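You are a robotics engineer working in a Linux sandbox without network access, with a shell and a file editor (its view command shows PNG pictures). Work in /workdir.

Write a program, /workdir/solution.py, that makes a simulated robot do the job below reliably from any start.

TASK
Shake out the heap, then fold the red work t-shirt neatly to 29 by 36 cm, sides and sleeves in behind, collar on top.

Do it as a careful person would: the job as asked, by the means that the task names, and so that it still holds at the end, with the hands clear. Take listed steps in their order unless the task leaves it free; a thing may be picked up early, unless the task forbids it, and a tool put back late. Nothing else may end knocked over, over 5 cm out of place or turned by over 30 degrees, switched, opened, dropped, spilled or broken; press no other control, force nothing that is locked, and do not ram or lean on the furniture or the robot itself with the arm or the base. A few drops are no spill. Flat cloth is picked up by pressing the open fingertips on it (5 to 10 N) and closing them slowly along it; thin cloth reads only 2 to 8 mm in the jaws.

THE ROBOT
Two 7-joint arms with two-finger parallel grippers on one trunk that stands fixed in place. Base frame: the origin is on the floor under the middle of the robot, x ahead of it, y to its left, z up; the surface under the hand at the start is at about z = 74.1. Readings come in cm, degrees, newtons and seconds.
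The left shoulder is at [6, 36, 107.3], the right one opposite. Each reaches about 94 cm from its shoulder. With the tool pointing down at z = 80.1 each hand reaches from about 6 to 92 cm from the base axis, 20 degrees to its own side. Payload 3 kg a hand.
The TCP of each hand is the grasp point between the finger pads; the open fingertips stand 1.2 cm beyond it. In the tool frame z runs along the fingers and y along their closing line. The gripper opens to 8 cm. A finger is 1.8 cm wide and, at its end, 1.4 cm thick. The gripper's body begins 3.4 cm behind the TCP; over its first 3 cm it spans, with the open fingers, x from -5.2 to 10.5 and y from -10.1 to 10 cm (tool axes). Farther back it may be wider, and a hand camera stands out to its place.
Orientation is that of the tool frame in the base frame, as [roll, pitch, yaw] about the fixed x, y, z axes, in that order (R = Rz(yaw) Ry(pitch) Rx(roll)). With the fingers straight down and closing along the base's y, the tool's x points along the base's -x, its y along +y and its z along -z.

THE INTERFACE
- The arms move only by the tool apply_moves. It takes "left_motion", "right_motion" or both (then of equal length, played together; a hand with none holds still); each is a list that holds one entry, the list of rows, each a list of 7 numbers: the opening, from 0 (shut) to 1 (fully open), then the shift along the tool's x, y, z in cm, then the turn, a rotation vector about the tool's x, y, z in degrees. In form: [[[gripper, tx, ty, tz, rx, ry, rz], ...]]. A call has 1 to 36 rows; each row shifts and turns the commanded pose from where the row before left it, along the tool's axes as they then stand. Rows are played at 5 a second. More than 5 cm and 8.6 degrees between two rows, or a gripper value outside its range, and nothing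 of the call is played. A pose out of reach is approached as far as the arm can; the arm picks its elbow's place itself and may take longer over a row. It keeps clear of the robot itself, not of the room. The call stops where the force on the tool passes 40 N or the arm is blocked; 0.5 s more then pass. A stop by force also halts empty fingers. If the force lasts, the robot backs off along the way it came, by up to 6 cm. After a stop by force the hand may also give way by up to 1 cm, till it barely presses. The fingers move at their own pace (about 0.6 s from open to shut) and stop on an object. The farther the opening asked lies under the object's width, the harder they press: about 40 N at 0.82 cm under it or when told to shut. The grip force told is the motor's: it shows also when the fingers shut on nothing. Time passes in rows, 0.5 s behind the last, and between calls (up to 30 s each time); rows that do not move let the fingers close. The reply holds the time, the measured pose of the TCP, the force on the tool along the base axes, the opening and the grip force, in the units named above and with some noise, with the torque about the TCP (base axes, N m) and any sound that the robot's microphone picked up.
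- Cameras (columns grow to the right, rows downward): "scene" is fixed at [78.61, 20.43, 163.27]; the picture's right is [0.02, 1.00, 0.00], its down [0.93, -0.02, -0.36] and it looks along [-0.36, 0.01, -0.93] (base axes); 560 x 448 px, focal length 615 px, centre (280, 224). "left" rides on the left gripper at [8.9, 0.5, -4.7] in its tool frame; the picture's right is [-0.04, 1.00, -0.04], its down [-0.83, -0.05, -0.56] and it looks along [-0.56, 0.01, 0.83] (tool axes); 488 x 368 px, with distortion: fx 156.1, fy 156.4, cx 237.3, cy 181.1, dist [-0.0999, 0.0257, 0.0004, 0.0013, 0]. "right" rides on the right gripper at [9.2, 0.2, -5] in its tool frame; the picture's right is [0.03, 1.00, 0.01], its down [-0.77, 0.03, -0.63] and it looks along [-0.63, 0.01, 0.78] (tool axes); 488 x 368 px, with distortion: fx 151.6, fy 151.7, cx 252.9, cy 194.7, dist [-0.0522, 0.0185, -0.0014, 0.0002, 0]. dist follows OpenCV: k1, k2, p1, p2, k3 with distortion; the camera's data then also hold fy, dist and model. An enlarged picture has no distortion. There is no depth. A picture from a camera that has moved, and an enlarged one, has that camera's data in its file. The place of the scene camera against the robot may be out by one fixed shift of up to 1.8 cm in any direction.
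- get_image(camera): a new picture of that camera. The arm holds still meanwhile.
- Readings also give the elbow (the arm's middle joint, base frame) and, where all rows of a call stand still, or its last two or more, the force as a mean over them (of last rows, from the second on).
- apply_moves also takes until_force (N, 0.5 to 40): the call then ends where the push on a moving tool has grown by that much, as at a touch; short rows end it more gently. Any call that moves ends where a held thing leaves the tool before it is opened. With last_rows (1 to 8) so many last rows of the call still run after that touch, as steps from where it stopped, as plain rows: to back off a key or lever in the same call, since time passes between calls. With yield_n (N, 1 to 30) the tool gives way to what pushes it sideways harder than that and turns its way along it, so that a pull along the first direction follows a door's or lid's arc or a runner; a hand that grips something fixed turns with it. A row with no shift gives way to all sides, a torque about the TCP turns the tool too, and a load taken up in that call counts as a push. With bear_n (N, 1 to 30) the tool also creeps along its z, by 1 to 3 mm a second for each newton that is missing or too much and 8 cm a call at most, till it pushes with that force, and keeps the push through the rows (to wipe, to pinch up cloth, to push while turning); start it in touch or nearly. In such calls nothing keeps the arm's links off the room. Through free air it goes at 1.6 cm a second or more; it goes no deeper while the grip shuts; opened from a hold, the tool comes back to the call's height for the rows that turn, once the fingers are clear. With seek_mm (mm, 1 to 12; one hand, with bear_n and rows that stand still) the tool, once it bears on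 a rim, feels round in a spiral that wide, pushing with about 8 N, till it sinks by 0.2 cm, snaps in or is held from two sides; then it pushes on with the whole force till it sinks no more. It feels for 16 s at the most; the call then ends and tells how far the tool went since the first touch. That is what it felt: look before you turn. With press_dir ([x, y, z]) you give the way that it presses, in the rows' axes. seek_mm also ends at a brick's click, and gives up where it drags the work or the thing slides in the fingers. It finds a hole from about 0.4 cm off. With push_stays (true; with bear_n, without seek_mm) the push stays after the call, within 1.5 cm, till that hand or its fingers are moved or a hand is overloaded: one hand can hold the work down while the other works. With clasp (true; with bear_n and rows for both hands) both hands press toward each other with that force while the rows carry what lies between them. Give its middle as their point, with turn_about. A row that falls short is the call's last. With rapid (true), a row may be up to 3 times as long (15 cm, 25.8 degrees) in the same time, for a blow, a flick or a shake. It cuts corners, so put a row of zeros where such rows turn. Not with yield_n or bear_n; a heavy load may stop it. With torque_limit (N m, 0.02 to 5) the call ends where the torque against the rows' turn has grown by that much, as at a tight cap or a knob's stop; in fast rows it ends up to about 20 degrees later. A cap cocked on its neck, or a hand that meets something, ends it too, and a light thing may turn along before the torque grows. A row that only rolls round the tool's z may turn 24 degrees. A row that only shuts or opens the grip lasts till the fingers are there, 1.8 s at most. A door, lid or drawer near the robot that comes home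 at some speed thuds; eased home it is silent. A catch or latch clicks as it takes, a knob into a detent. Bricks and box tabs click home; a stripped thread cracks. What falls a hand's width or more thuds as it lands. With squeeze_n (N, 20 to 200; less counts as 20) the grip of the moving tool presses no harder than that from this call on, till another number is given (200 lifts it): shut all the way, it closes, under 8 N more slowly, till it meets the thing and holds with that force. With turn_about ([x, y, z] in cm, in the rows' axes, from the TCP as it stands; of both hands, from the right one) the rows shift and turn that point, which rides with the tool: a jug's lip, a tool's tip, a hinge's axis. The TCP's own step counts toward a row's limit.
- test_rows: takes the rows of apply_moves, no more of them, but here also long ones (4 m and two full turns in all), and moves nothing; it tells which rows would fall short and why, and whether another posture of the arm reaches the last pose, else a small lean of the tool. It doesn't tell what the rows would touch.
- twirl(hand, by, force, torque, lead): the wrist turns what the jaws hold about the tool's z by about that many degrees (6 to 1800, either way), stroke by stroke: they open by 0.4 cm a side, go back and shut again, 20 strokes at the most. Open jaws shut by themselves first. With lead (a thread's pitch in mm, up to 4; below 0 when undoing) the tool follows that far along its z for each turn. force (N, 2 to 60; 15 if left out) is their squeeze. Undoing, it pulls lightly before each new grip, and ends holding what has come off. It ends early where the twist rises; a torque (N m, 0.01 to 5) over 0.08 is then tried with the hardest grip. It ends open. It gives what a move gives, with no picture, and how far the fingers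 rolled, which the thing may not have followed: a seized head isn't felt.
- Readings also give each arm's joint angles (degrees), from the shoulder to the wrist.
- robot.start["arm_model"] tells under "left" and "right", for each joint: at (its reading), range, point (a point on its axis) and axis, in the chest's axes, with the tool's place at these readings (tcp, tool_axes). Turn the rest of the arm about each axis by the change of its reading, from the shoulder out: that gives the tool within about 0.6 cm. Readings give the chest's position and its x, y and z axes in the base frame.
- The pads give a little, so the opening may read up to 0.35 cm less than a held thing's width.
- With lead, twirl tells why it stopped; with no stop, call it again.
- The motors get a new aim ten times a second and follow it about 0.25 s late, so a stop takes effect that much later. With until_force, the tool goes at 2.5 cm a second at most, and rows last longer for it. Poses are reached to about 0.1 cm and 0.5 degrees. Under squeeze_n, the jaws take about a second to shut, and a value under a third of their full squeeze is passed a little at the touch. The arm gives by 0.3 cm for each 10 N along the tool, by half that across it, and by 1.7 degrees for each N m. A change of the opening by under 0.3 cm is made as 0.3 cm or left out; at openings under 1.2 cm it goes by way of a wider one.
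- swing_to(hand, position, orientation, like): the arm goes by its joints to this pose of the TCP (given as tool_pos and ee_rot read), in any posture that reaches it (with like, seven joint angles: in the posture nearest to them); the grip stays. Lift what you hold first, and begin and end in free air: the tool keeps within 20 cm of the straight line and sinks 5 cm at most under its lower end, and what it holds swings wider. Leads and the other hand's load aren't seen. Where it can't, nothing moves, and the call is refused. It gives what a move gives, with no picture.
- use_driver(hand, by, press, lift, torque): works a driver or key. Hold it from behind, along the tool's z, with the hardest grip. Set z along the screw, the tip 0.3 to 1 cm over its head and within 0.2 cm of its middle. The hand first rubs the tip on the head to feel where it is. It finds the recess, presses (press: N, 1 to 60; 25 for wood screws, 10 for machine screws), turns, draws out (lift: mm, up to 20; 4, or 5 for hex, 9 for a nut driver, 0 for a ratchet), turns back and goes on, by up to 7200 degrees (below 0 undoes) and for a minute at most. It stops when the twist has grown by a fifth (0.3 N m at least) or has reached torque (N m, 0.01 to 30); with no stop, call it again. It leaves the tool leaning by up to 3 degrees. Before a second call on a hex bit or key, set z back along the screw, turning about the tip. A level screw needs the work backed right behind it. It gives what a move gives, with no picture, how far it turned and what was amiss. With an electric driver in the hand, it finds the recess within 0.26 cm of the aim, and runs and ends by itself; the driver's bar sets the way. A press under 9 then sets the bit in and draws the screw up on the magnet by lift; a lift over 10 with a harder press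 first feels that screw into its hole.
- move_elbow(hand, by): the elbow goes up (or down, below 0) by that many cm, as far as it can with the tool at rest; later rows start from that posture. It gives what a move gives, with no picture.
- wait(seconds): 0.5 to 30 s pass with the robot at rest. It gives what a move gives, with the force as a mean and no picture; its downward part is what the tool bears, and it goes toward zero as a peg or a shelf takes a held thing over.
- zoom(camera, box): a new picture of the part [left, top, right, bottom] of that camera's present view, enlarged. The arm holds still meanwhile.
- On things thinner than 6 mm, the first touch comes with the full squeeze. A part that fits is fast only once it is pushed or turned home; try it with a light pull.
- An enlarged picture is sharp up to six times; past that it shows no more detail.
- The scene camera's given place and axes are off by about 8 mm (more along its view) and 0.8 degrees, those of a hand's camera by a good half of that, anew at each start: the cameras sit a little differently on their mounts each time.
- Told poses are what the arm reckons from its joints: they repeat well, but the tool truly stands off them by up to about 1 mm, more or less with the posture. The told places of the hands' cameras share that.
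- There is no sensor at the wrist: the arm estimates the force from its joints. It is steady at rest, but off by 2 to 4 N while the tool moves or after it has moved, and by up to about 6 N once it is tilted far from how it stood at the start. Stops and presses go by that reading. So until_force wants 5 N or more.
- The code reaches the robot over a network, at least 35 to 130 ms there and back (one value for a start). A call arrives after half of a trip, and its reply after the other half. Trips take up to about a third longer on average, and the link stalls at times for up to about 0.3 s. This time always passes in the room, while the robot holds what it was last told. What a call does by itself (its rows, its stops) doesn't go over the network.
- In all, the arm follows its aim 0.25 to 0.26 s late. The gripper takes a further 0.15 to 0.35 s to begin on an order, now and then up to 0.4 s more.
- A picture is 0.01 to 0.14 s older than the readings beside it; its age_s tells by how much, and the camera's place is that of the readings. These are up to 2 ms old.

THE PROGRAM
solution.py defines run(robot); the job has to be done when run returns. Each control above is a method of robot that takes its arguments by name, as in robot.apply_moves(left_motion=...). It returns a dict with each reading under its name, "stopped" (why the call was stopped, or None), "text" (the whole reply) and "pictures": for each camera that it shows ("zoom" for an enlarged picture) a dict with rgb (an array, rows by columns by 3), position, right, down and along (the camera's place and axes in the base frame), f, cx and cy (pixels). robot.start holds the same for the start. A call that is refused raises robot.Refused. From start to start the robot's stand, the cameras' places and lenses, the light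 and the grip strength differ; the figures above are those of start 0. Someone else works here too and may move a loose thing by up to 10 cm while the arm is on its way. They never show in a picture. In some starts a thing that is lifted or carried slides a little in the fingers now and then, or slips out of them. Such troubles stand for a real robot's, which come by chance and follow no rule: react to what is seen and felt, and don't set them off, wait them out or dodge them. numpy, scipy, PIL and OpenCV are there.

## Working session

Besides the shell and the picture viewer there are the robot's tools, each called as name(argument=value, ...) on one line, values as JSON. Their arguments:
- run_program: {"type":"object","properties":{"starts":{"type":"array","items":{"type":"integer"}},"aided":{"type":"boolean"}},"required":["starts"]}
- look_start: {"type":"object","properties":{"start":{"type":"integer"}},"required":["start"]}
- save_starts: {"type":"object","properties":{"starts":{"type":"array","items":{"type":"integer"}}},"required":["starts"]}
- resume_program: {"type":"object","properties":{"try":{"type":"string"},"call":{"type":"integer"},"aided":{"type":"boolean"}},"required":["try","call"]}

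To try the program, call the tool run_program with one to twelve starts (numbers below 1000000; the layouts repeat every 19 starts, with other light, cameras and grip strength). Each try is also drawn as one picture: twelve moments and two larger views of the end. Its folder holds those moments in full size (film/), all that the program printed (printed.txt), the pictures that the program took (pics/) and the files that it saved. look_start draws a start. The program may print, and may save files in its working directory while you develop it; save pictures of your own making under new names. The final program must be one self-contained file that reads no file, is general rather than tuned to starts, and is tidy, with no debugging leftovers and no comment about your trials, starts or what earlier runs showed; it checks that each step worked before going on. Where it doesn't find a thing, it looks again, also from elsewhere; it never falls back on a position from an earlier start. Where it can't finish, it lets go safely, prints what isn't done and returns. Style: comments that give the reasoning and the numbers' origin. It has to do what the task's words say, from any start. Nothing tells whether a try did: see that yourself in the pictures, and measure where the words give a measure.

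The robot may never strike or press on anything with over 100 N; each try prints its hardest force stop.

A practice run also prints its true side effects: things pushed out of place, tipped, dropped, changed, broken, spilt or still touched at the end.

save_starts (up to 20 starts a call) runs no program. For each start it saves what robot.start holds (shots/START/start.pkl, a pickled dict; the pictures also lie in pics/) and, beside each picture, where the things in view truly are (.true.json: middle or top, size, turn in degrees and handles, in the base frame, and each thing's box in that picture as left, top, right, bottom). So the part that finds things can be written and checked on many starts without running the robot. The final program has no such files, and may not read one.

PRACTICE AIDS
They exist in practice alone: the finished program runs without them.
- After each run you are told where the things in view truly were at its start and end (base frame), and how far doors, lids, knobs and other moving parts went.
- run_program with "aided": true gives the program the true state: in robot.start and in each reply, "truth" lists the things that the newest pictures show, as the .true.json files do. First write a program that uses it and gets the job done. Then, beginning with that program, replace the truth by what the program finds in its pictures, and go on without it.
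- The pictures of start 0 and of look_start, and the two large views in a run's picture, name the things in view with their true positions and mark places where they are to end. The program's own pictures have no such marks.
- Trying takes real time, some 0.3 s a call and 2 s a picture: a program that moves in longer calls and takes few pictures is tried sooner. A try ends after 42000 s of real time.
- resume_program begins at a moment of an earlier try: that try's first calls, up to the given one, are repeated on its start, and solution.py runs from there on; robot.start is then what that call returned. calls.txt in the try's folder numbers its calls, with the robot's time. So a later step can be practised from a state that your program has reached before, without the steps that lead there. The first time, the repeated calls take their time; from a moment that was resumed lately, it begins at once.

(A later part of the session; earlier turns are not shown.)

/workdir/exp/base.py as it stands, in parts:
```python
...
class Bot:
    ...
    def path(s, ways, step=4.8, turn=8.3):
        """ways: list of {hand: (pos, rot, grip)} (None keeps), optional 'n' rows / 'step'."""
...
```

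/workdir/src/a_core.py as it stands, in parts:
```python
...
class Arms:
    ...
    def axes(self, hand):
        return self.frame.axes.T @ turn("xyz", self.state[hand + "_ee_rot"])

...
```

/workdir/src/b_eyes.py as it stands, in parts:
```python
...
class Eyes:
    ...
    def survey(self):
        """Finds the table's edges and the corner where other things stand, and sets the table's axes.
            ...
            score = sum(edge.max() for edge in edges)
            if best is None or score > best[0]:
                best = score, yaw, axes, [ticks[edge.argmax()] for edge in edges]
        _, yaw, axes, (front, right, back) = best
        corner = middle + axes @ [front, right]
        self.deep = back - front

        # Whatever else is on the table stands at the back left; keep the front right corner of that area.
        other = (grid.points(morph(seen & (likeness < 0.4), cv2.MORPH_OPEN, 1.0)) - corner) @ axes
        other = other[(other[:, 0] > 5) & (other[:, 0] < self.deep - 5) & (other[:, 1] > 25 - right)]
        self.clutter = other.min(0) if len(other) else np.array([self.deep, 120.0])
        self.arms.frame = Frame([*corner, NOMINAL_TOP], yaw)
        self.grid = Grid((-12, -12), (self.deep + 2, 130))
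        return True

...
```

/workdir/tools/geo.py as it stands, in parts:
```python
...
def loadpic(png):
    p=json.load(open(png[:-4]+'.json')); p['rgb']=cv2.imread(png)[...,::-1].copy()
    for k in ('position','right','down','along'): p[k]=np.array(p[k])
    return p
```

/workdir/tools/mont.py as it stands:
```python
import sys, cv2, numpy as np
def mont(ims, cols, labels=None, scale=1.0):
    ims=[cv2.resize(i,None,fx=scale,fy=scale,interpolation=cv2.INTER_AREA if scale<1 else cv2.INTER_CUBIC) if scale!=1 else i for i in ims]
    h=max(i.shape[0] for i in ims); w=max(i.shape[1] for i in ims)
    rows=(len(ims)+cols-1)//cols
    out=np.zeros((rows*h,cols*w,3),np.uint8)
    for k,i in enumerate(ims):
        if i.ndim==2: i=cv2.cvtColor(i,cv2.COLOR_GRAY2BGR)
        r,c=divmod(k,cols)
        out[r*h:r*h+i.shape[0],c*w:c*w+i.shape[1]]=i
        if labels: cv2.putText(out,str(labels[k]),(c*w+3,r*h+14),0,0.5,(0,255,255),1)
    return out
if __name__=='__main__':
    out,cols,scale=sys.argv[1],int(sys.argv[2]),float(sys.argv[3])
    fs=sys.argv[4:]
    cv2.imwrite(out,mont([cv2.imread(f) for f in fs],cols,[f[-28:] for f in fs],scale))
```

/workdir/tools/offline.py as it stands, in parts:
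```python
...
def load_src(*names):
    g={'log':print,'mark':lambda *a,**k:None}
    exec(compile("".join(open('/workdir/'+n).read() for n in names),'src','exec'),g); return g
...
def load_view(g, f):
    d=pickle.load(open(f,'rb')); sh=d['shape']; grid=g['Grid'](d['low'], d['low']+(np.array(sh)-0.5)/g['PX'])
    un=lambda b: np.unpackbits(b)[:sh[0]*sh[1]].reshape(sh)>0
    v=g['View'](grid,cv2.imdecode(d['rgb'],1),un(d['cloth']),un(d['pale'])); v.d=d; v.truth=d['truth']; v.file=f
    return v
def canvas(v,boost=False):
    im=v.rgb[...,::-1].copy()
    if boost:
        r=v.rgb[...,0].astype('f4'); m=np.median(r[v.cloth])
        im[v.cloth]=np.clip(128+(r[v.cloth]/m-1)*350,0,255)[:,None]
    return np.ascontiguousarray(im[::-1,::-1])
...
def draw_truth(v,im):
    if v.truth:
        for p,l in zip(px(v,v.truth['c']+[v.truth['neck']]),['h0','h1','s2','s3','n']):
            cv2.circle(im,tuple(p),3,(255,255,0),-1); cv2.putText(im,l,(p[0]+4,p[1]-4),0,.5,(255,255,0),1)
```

View /workdir/start0/pics/000_scene.png

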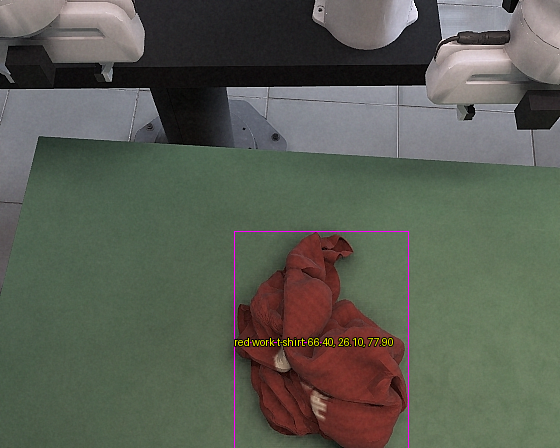

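View /workdir/view/a.png

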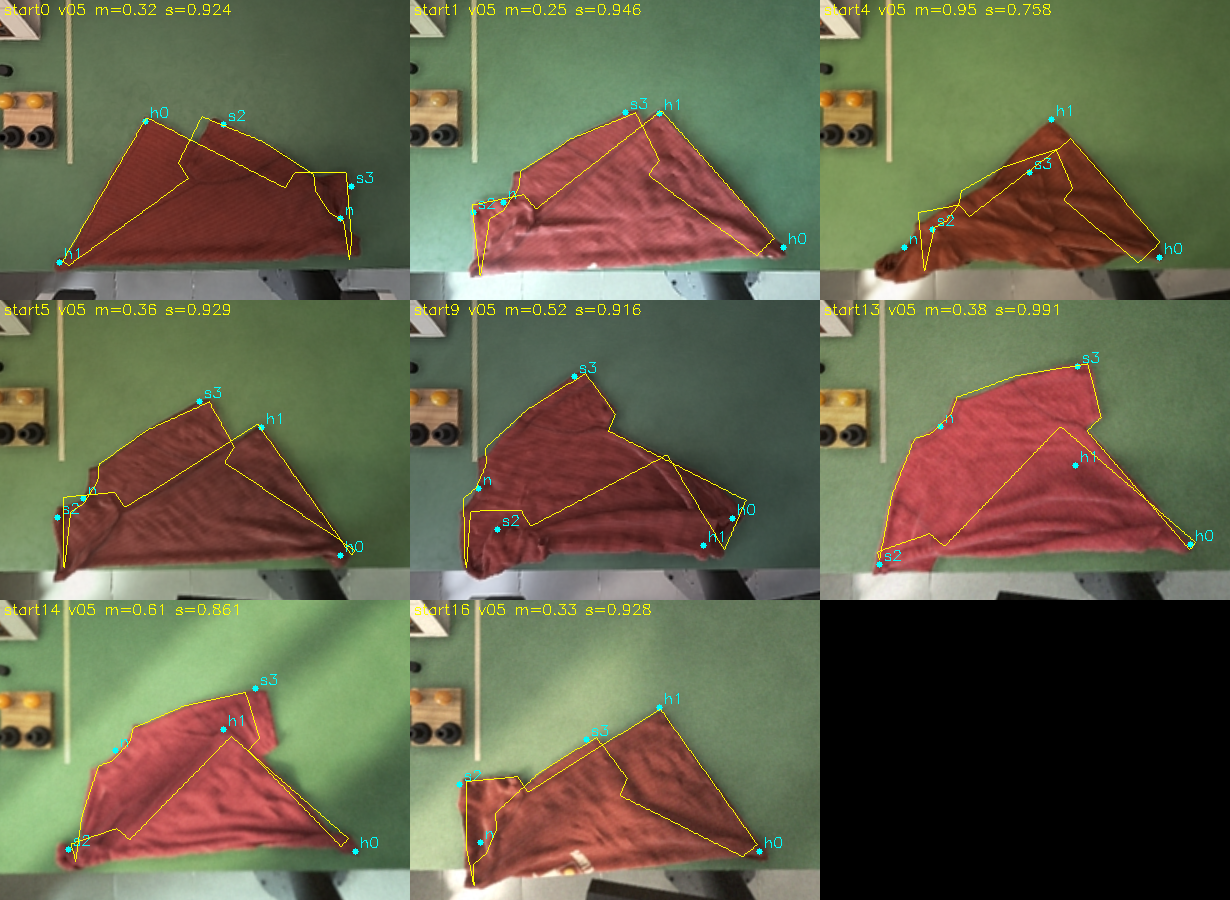

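```bash
cd /workdir && cat > tools/big.py <<'EOF'
import sys; sys.path.insert(0,'/workdir/tools')
from offline import *
g=load_src('src/a_core.py','src/b_eyes.py')
ims=[];labs=[]
for f in sys.argv[3:]:
    v=load_view(g,f); im=canvas(v,boost=sys.argv[2].endswith('b')); draw_truth(v,im)
    ims.append(im[-310:-30,110:500]); labs.append(f"{f.split('/')[-2]} {f.split('/')[-1][:-4]}")
cv2.imwrite('/workdir/view/a.png',mont(ims,int(sys.argv[1]),labs,float(sys.argv[2].rstrip('b'))))
EOF
python tools/big.py 2 1.7b runs/004_start{13,9,5,0}/v05*.pkl
python - <<'EOF'
import pickle,glob,numpy as np
for f in sorted(glob.glob('/workdir/runs/004_*/v05*.pkl')):
    d=pickle.load(open(f,'rb')); t=d['truth']; c=np.array(t['c'])[:,:2]; n=np.array(t['neck'])[:2]
    D=lambda a,b: round(float(np.linalg.norm(a-b)),1)
    sh={h:np.round((np.array([6,y,107.3])-d['origin'])@d['axes'],0)[:2].tolist() for h,y in (('l',36),('r',-36))}
    print(f.split('/')[-2], 'h0h1',D(c[0],c[1]),'h0s3',D(c[0],c[3]),'h1s2',D(c[1],c[2]),'h0n',D(c[0],n),'h1n',D(c[1],n),'s3n',D(c[3],n),'s2n',D(c[2],n),'s2s3',D(c[2],c[3]), sh, np.round(d['clutter']))
EOF
```

```text
004_start0 h0h1 41.4 h0s3 53.9 h1s2 53.6 h0n 54.5 h1n 71.2 s3n 8.4 s2n 37.5 s2s3 35.4 {'l': [-29.0, 52.0], 'r': [-23.0, -20.0]} [28. 93.]
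004_start1 h0h1 45.4 h0s3 51.9 h1s2 52.7 h0n 70.7 h1n 44.9 s3n 37.8 s2n 8.0 s2s3 45.4 {'l': [-28.0, 53.0], 'r': [-23.0, -19.0]} [29. 94.]
004_start10 h0h1 6.6 h0s3 49.1 h1s2 7.9 h0n 27.3 h1n 31.4 s3n 22.2 s2n 26.6 s2s3 48.6 {'l': [-17.0, 51.0], 'r': [-34.0, -19.0]} [28. 89.]
004_start13 h0h1 34.7 h0s3 52.6 h1s2 55.0 h0n 69.1 h1n 35.3 s3n 37.4 s2n 37.7 s2s3 70.0 {'l': [-20.0, 52.0], 'r': [-30.0, -20.0]} [28. 90.]
004_start14 h0h1 44.9 h0s3 47.8 h1s2 49.0 h0n 65.2 h1n 27.7 s3n 38.3 s2n 27.2 s2s3 61.5 {'l': [-29.0, 54.0], 'r': [-21.0, -17.0]} [29. 93.]
004_start16 h0h1 43.8 h0s3 51.4 h1s2 53.7 h0n 69.6 h1n 56.1 s3n 36.9 s2n 15.5 s2s3 33.7 {'l': [-16.0, 53.0], 'r': [-28.0, -18.0]} [29. 94.]
004_start17 h0h1 5.9 h0s3 13.1 h1s2 19.8 h0n 20.6 h1n 25.5 s3n 7.6 s2n 30.5 s2s3 25.1 {'l': [-26.0, 54.0], 'r': [-16.0, -17.0]} [29. 95.]
004_start2 h0h1 28.0 h0s3 26.3 h1s2 44.2 h0n 60.0 h1n 34.1 s3n 33.7 s2n 12.0 s2s3 45.0 {'l': [-32.0, 50.0], 'r': [-21.0, -21.0]} [28. 89.]
004_start4 h0h1 43.7 h0s3 38.7 h1s2 40.6 h0n 63.6 h1n 48.6 s3n 36.2 s2n 8.1 s2s3 28.1 {'l': [-29.0, 54.0], 'r': [-15.0, -17.0]} [29. 94.]
004_start5 h0h1 37.6 h0s3 52.2 h1s2 55.6 h0n 65.8 h1n 47.8 s3n 37.7 s2n 8.0 s2s3 45.7 {'l': [-21.0, 52.0], 'r': [-27.0, -20.0]} [29. 97.]
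004_start6 h0h1 30.9 h0s3 32.7 h1s2 39.2 h0n 21.6 h1n 48.2 s3n 16.3 s2n 10.3 s2s3 26.5 {'l': [-28.0, 55.0], 'r': [-22.0, -17.0]} [ 5. 82.]
004_start9 h0h1 10.1 h0s3 53.2 h1s2 51.6 h0n 63.9 h1n 57.9 s3n 36.8 s2n 11.2 s2s3 42.8 {'l': [-30.0, 53.0], 'r': [-16.0, -17.0]} [29. 94.]
```

View /workdir/view/a.png

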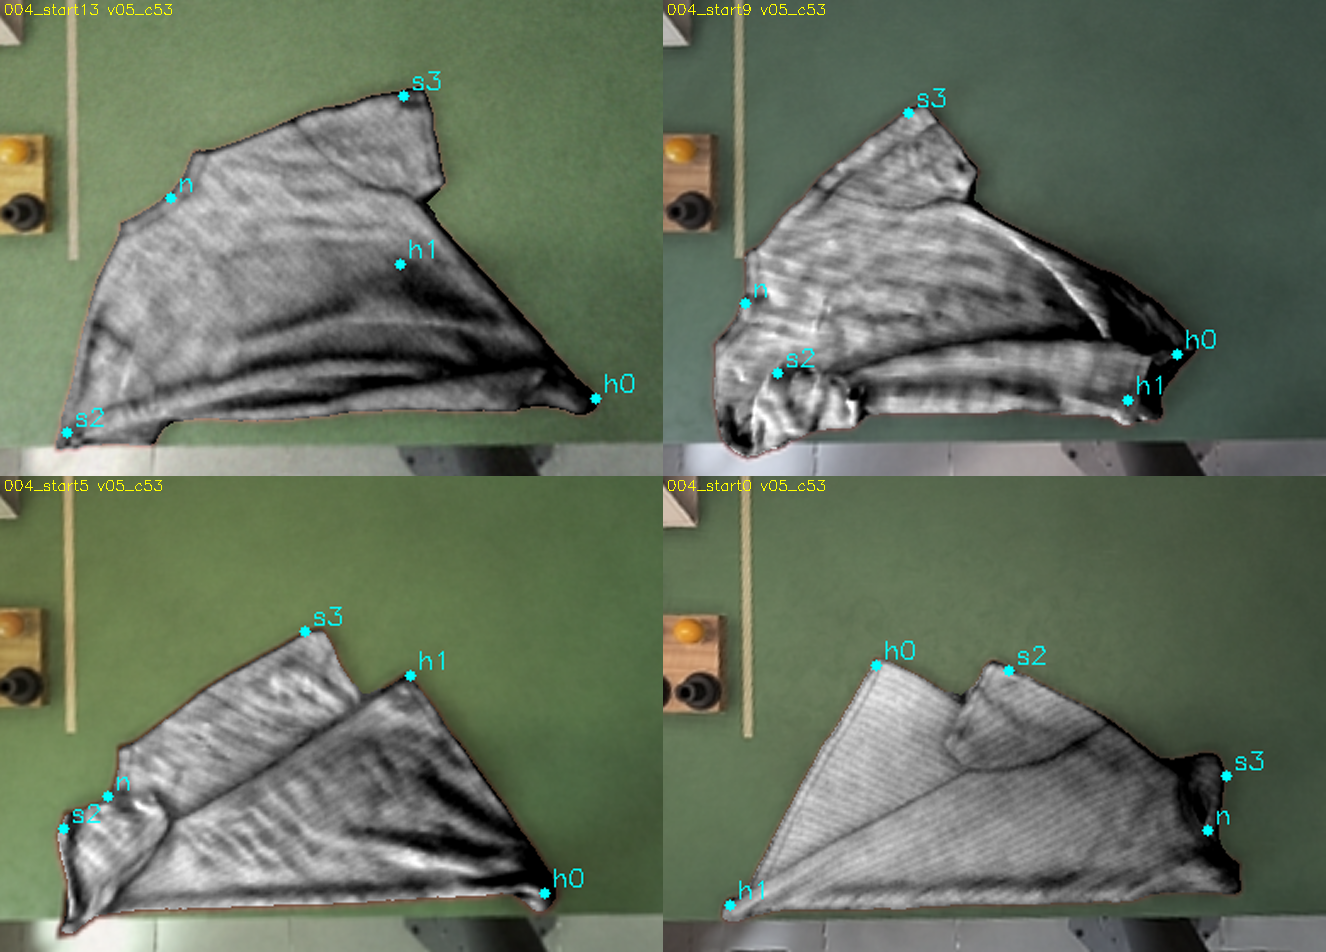

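```bash
cd /workdir && cat tools/geo.py | head -20; ls runs/004_start6/pics | head -12; sed -n 1,60p runs/004_start6/log.txt | cut -c1-230
```

```text
import numpy as np, cv2, json, pickle
def project(pic, P):
    P=np.asarray(P,float); d=P-np.asarray(pic['position'])
    z=d@np.asarray(pic['along']); zz=np.where(z>1e-3,z,1e-3)
    x=d@np.asarray(pic['right'])/zz; y=d@np.asarray(pic['down'])/zz
    r2=x*x+y*y
    ok=z>1e-3
    if pic.get('dist') is not None:
        k1,k2,p1,p2,k3=pic['dist']
        s=1+k1*r2+k2*r2**2+k3*r2**3
        x,y=x*s+2*p1*x*y+p2*(r2+2*x*x), y*s+p1*(r2+2*y*y)+2*p2*x*y
        ok&=r2<6
    return np.stack([pic['cx']+pic['f']*x, pic['cy']+pic.get('fy',pic['f'])*y],-1), ok
def ortho(pic,z,x0=0,x1=120,y0=-60,y1=110,s=3):
    xs=np.arange(x1,x0,-1/s); ys=np.arange(y1,y0,-1/s)
    X,Y=np.meshgrid(xs,ys,indexing='ij')
    uv,ok=project(pic,np.stack([X,Y,np.full_like(X,z)],-1))
    uv[~ok]=-10
    return cv2.remap(np.ascontiguousarray(pic['rgb']),uv[...,0].astype('f4'),uv[...,1].astype('f4'),cv2.INTER_LINEAR)
def grid(im,x0=0,x1=120,y0=-60,y1=110,s=3,step=20):
000_left.json
000_left.png
000_right.json
000_right.png
000_scene.json
000_scene.png
004_zoom.json
004_zoom.png
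013_zoom.json
013_zoom.png
022_zoom.json
022_zoom.png
[1] swing_to prepare/swing [] {'hand': 'right'} t=4.8 real=3 
      r [40.0, -52.0, 37.9] F [1.5, 3.5, -0.1] gap 8.01 q [-9, -14, -37, 132, 39, 98, -131]
      T {'c': [[65.8, 32.1, -0.7], [67.6, 21.2, -0.8], [52.7, 27.9, -0.1], [72.7, 28.7, -0.9]], 'neck': [54.0, 10.8, -0.4], 'open': 0.14, 'top': np.float64(12.4)}
[2] swing_to prepare/swing [] {'hand': 'left'} t=9.3 real=6 
      l [60.0, 27.0, 66.0] F [-0.1, 0.3, -0.6] gap 8.01 q [12, -8, -1, 86, -4, 80, -169]
[3] zoom prepare/survey [] {'camera': 'left', 'box': [0, 0, 488, 293]} t=9.3 real=7 
TABLE [ 29.4 -21.   74.1] -4.5 77.5 [ 5.  81.9]
[4] swing_to prepare/swing [] {'hand': 'left'} t=13.7 real=10 
      l [16.0, 80.0, 21.9] F [0.1, 0.4, 1.2] gap 8.01 q [-9, 1, -16, 134, 0, 43, -30]
      T {'c': [[32.2, 55.8, -0.7], [34.8, 45.1, -0.8], [19.4, 50.6, -0.1], [39.3, 52.9, -0.9]], 'neck': [22.1, 33.6, -0.4], 'open': 0.14, 'top': np.float64(12.4)}
[5] apply_moves prepare [4] {} t=15.3 real=11 
      l [16.0, 79.9, 3.5] F [0.1, -1.0, -0.2] gap 8.01 q [-13, 26, -9, 134, 13, 19, -39]
[6] apply_moves prepare [17] {'until_force': 6} t=18.5 real=13 STOP stopped in row 13 (left hand): the force on the tool changed by as much as was asked; the commanded pose now lies on the row's line, as far along as the tool got
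      l [16.0, 79.9, 0.3] F [0.5, 0.4, 1.9] gap 8.01 q [-15, 31, -7, 133, 14, 15, -40]
TOP [ 29.4 -21.   73.2]
[7] apply_moves prepare [5] {} t=20.1 real=14 
      l [16.0, 80.0, 21.9] F [-0.2, 0.6, -0.4] gap 0.0 q [-9, 2, -16, 135, 1, 42, -30]
      T {'c': [[32.2, 55.8, 0.2], [34.8, 45.1, 0.1], [19.4, 50.6, 0.8], [39.3, 52.9, 0.0]], 'neck': [22.1, 33.6, 0.5], 'open': 0.14, 'top': np.float64(13.3)}
empty gap 0.0
[8] apply_moves prepare [1] {} t=21.5 real=15 
      l [16.0, 80.1, 22.0] F [0.8, 0.7, 0.8] gap 7.93 q [-9, 2, -16, 134, 1, 42, -30]
[9] swing_to look/swing [] {'hand': 'left'} t=25.6 real=17 
      l [31.0, 48.0, 64.0] F [-0.2, -0.1, -0.2] gap 7.93 q [9, -3, 3, 84, -2, 76, -172]
[10] zoom look/top_view [] {'camera': 'left', 'box': [0, 1, 431, 273]} t=25.6 real=18 
  VIEW v01_c10 area 470 pale 24.3
[11] swing_to pinch/swing [] {'hand': 'left'} t=30.1 real=20 
      l [11.0, 49.4, 28.2] F [1.8, -0.6, 0.2] gap 7.93 q [-26, -29, 38, 150, 22, 54, -22]
[12] apply_moves pinch [7] {} t=32.1 real=39 
      l [18.9, 48.2, 2.1] F [0.4, 0.3, 0.3] gap 6.03 q [-18, 31, 24, 137, -42, 18, 26]
      T {'c': [[32.1, 55.8, 0.1], [34.8, 45.1, 0.1], [19.3, 50.5, 0.1], [39.3, 52.9, 0.0]], 'neck': [22.2, 33.5, 0.5], 'open': 0.14, 'top': np.float64(12.5)}
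[13] apply_moves pinch [7] {'bear_n': 7} t=35.5 real=155 STOP stopped in row 6 (left hand): the held thing left the tool; the commanded pose is now the measured one
      l [19.0, 48.2, 1.7] F [-0.9, 0.6, 5.3] gap 1.4 q [-17, 31, 23, 136, -43, 18, 26]
      T {'c': [[32.1, 55.9, 0.1], [34.9, 45.1, 0.1], [19.5, 48.6, 0.0], [39.3, 52.9, 0.0]], 'neck': [22.2, 33.4, 0.5], 'open': 0.14, 'top': np.float64(12.2)}
[14] apply_moves hang_and_lay [11] {'rapid': True} t=39.4 real=251 
      l [19.3, 22.5, 97.9] F [-0.3, -0.8, -1.5] gap 0.6 q [-32, -12, 58, 67, 26, 34, -13]
      T {'c': [[23.0, 19.4, 62.0], [27.5, 18.2, 78.5], [14.6, 19.0, 74.0], [23.0, 28.9, 52.4]], 'neck': [19.8, 10.6, 70.0], 'open': 0.09, 'top': np.float64(101.9)}
[15] apply_moves hang_and_lay [8] {'rapid': True} t=42.7 real=328 
      l [19.0, 22.4, 97.9] F [-1.5, 0.3, -2.6] gap 0.6 q [-32, -12, 58, 67, 27, 35, -13]
      T {'c': [[22.5, 20.3, 61.8], [27.1, 18.7, 78.4], [14.3, 19.2, 74.0], [21.0, 27.4, 52.2]], 'neck': [19.2, 11.6, 69.5], 'open': 0.08, 'top': np.float64(102.0)}
[16] zoom hang_and_lay/hanging [] {'camera': 'right', 'box': [152, 0, 335, 368]} t=42.7 real=332 
      T {'c': [[22.9, 19.6, 61.9], [27.0, 18.7, 78.4], [14.2, 19.2, 74.0], [21.2, 27.7, 52.2]], 'neck': [19.0, 11.6, 69.6], 'open': 0.08, 'top': np.float64(102.0)}
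  HANG top [19.  22.4 98. ] low [19.  22.4 50.8] L 47.2
[17] apply_moves hang_and_lay [17] {'rapid': True} t=46.8 real=416 
      l [16.3, 67.4, 4.9] F [1.2, 0.0, 0.5] gap 0.47 q [-38, 23, 21, 142, -29, 17, 5]
      T {'c': [[16.6, 32.9, 1.8], [23.8, 48.6, 3.9], [8.7, 42.5, 1.6], [16.6, 29.3, 0.0]], 'neck': [32.2, 37.6, 0.8], 'open': 0.22, 'top': np.float64(8.4)}
[18] apply_moves hang_and_lay [6] {'rapid': True} t=48.6 real=455 
      l [16.2, 75.7, 23.0] F [0.8, 0.1, -1.0] gap 7.96 q [-56, -2, 35, 138, 2, 42, -27]
      T {'c': [[16.5, 33.2, 1.6], [23.7, 48.7, 3.9], [8.7, 42.8, 1.6], [16.6, 29.3, 0.0]], 'neck': [32.1, 37.8, 0.8], 'open': 0.23, 'top': np.float64(7.9)}
[19] swing_to look/swing [] {'hand': 'left'} t=52.8 real=462 
      l [31.1, 48.0, 64.0] F [0.5, 0.0, -0.1] gap 7.96 q [5, -2, 6, 84, -2, 76, -172]
[20] zoom look/top_view [] {'camera': 'left', 'box': [0, 0, 432, 273]} t=52.8 real=463 
  VIEW v02_c20 area 780 pale 2.0
[21] swing_to pinch/swing [] {'hand': 'left'} t=56.3 real=465 
      l [8.8, 32.9, 28.2] F [0.7, 0.9, 0.1] gap 7.96 q [38, -16, -2, 145, -1, 51, -64]
[22] apply_moves pinch [7] {} t=58.4 real=472 
      l [15.5, 28.6, 2.0] F [0.4, 0.5, 1.2] gap 5.95 q [38, 30, -1, 133, 3, 16, -68]
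[23] apply_moves pinch [7] {'bear_n': 7} t=66.8 real=632 
      l [15.6, 28.5, 1.3] F [-0.2, 1.4, 7.3] gap 0.47 q [38, 31, -1, 132, 3, 16, -67]
      T {'c': [[16.5, 33.2, 1.9], [23.8, 48.7, 3.9], [8.7, 42.8, 1.7], [16.2, 30.5, 0.6]], 'neck': [32.1, 37.8, 0.8], 'open': 0.22, 'top': np.float64(7.9)}
[24] apply_moves hang_and_lay [11] {'rapid': True} t=69.6 real=681 
```

```bash
cd /workdir && sed -n 20,40p tools/geo.py && python - <<'EOF'
import pickle
s=pickle.load(open('/workdir/shots/0/start.pkl','rb'))
m=s['arm_model']['left']
print(type(m), m.keys() if hasattr(m,'keys') else '')
for j in (m['joints'] if 'joints' in m else m): print(j)
print([ (k,m[k]) for k in m if k!='joints'])
EOF
cat > tools/t_survey.py <<'EOF'
import sys; sys.path.insert(0,'/workdir/tools')
from offline import *
g=load_src('src/a_core.py','src/b_eyes.py')
ims=[];labs=[]
for d in sys.argv[1:]:
    n=int(d.split('start')[-1])
    if n>18: continue
    start=pickle.load(open(f'/workdir/shots/{n}/start.pkl','rb'))
    pic=loadpic(sorted(glob.glob(d+'/pics/*_zoom.png'))[0])
    class R:
        def zoom(self,**k): return {'pictures':{'zoom':pic}}
    r=R(); r.start=start
    a=g['Arms'](r); e=g['Eyes'](a); ok=e.survey()
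    print(d, ok, np.round(a.frame.origin,1), round(g['heading'](a.frame.axes[:,0]),1), e.deep, np.round(e.clutter))
    ims.append(pic['rgb'][...,::-1]); labs.append(d)
cv2.imwrite('/workdir/view/a.png',mont(ims,4,labs,0.45))
EOF
sed -i 's/(likeness < 0.4)/(likeness < 0.1)/' src/b_eyes.py && python tools/t_survey.py runs/004_*
```

```text
def grid(im,x0=0,x1=120,y0=-60,y1=110,s=3,step=20):
    im=im.copy()
    for x in range(int(np.ceil(x0/step))*step,x1,step):
        r=int((x1-x)*s); cv2.line(im,(0,r),(im.shape[1],r),(90,90,90),1); cv2.putText(im,str(x),(0,r),0,.35,(255,255,0),1)
    for y in range(int(np.ceil(y0/step))*step,y1,step):
        c=int((y1-y)*s); cv2.line(im,(c,0),(c,im.shape[0]),(90,90,90),1); cv2.putText(im,str(y),(c,im.shape[0]-3),0,.35,(255,255,0),1)
    return im
def loadpic(png):
    p=json.load(open(png[:-4]+'.json')); p['rgb']=cv2.imread(png)[...,::-1].copy()
    for k in ('position','right','down','along'): p[k]=np.array(p[k])
    return p
<class 'dict'> dict_keys(['at', 'range', 'point', 'axis', 'slides', 'tcp', 'tool_axes'])
at
range
point
axis
slides
tcp
tool_axes
[('at', [-16.12, -25.04, 2.32, 146.51, 1.23, 58.46, -14.52]), ('range', [[-164.0, 164.0], [-99.0, 99.0], [-164.0, 164.0], [6.0, 174.0], [-164.0, 164.0], [-33.0, 179.0], [-209.0, 119.0]]), ('point', [[6.0, 36.0, 0.0], [6.0, 36.0, 0.0], [-6.85, 32.29, 28.63], [0.42, 34.04, 32.12], [36.31, 43.23, 19.1], [36.31, 43.23, 19.1], [44.84, 45.45, 8.41]]), ('axis', [[0.0, 0.0, -1.0], [-0.2777, 0.9607, 0.0], [0.4066, 0.1175, -0.906], [-0.2422, 0.9701, 0.0172], [-0.8252, -0.2152, 0.5223], [-0.2531, 0.9674, -0.0012], [-0.0012, 0.0009, 1.0]]), ('slides', [False, False, False, False, False, False, False]), ('tcp', [44.85, 45.44, -1.59]), ('tool_axes', [[-1.0, -0.0025, -0.0012], [-0.0025, 1.0, -0.0009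], [0.0012, -0.0009, -1.0]])]
runs/004_start0 True [ 30.2 -18.1  74.1] -5.0 77.75 [29. 93.]
runs/004_start1 True [ 30.1 -19.1  74.1] -4.0 78.25 [29. 95.]
runs/004_start10 True [ 34.5 -10.3  74.1] 13.0 77.0 [29. 93.]
runs/004_start13 True [ 32.8 -12.7  74.1] 7.5 78.75 [29. 95.]
runs/004_start14 True [ 28.8 -21.1  74.1] -6.5 77.75 [29. 94.]
runs/004_start16 True [ 30.9 -13.1  74.1] 9.5 78.25 [29. 94.]
runs/004_start17 True [ 24.1 -21.5  74.1] -8.0 79.5 [29. 95.]
runs/004_start2 True [ 30.  -18.3  74.1] -9.0 77.5 [29. 93.]
runs/004_start4 True [ 24.3 -22.5  74.1] -10.5 78.0 [30. 94.]
runs/004_start5 True [ 31.  -14.1  74.1] 4.0 80.0 [ 30. 100.]
runs/004_start6 True [ 29.4 -21.   74.1] -4.5 77.5 [29. 93.]
runs/004_start9 True [ 25.1 -22.   74.1] -11.0 78.75 [29. 95.]
```

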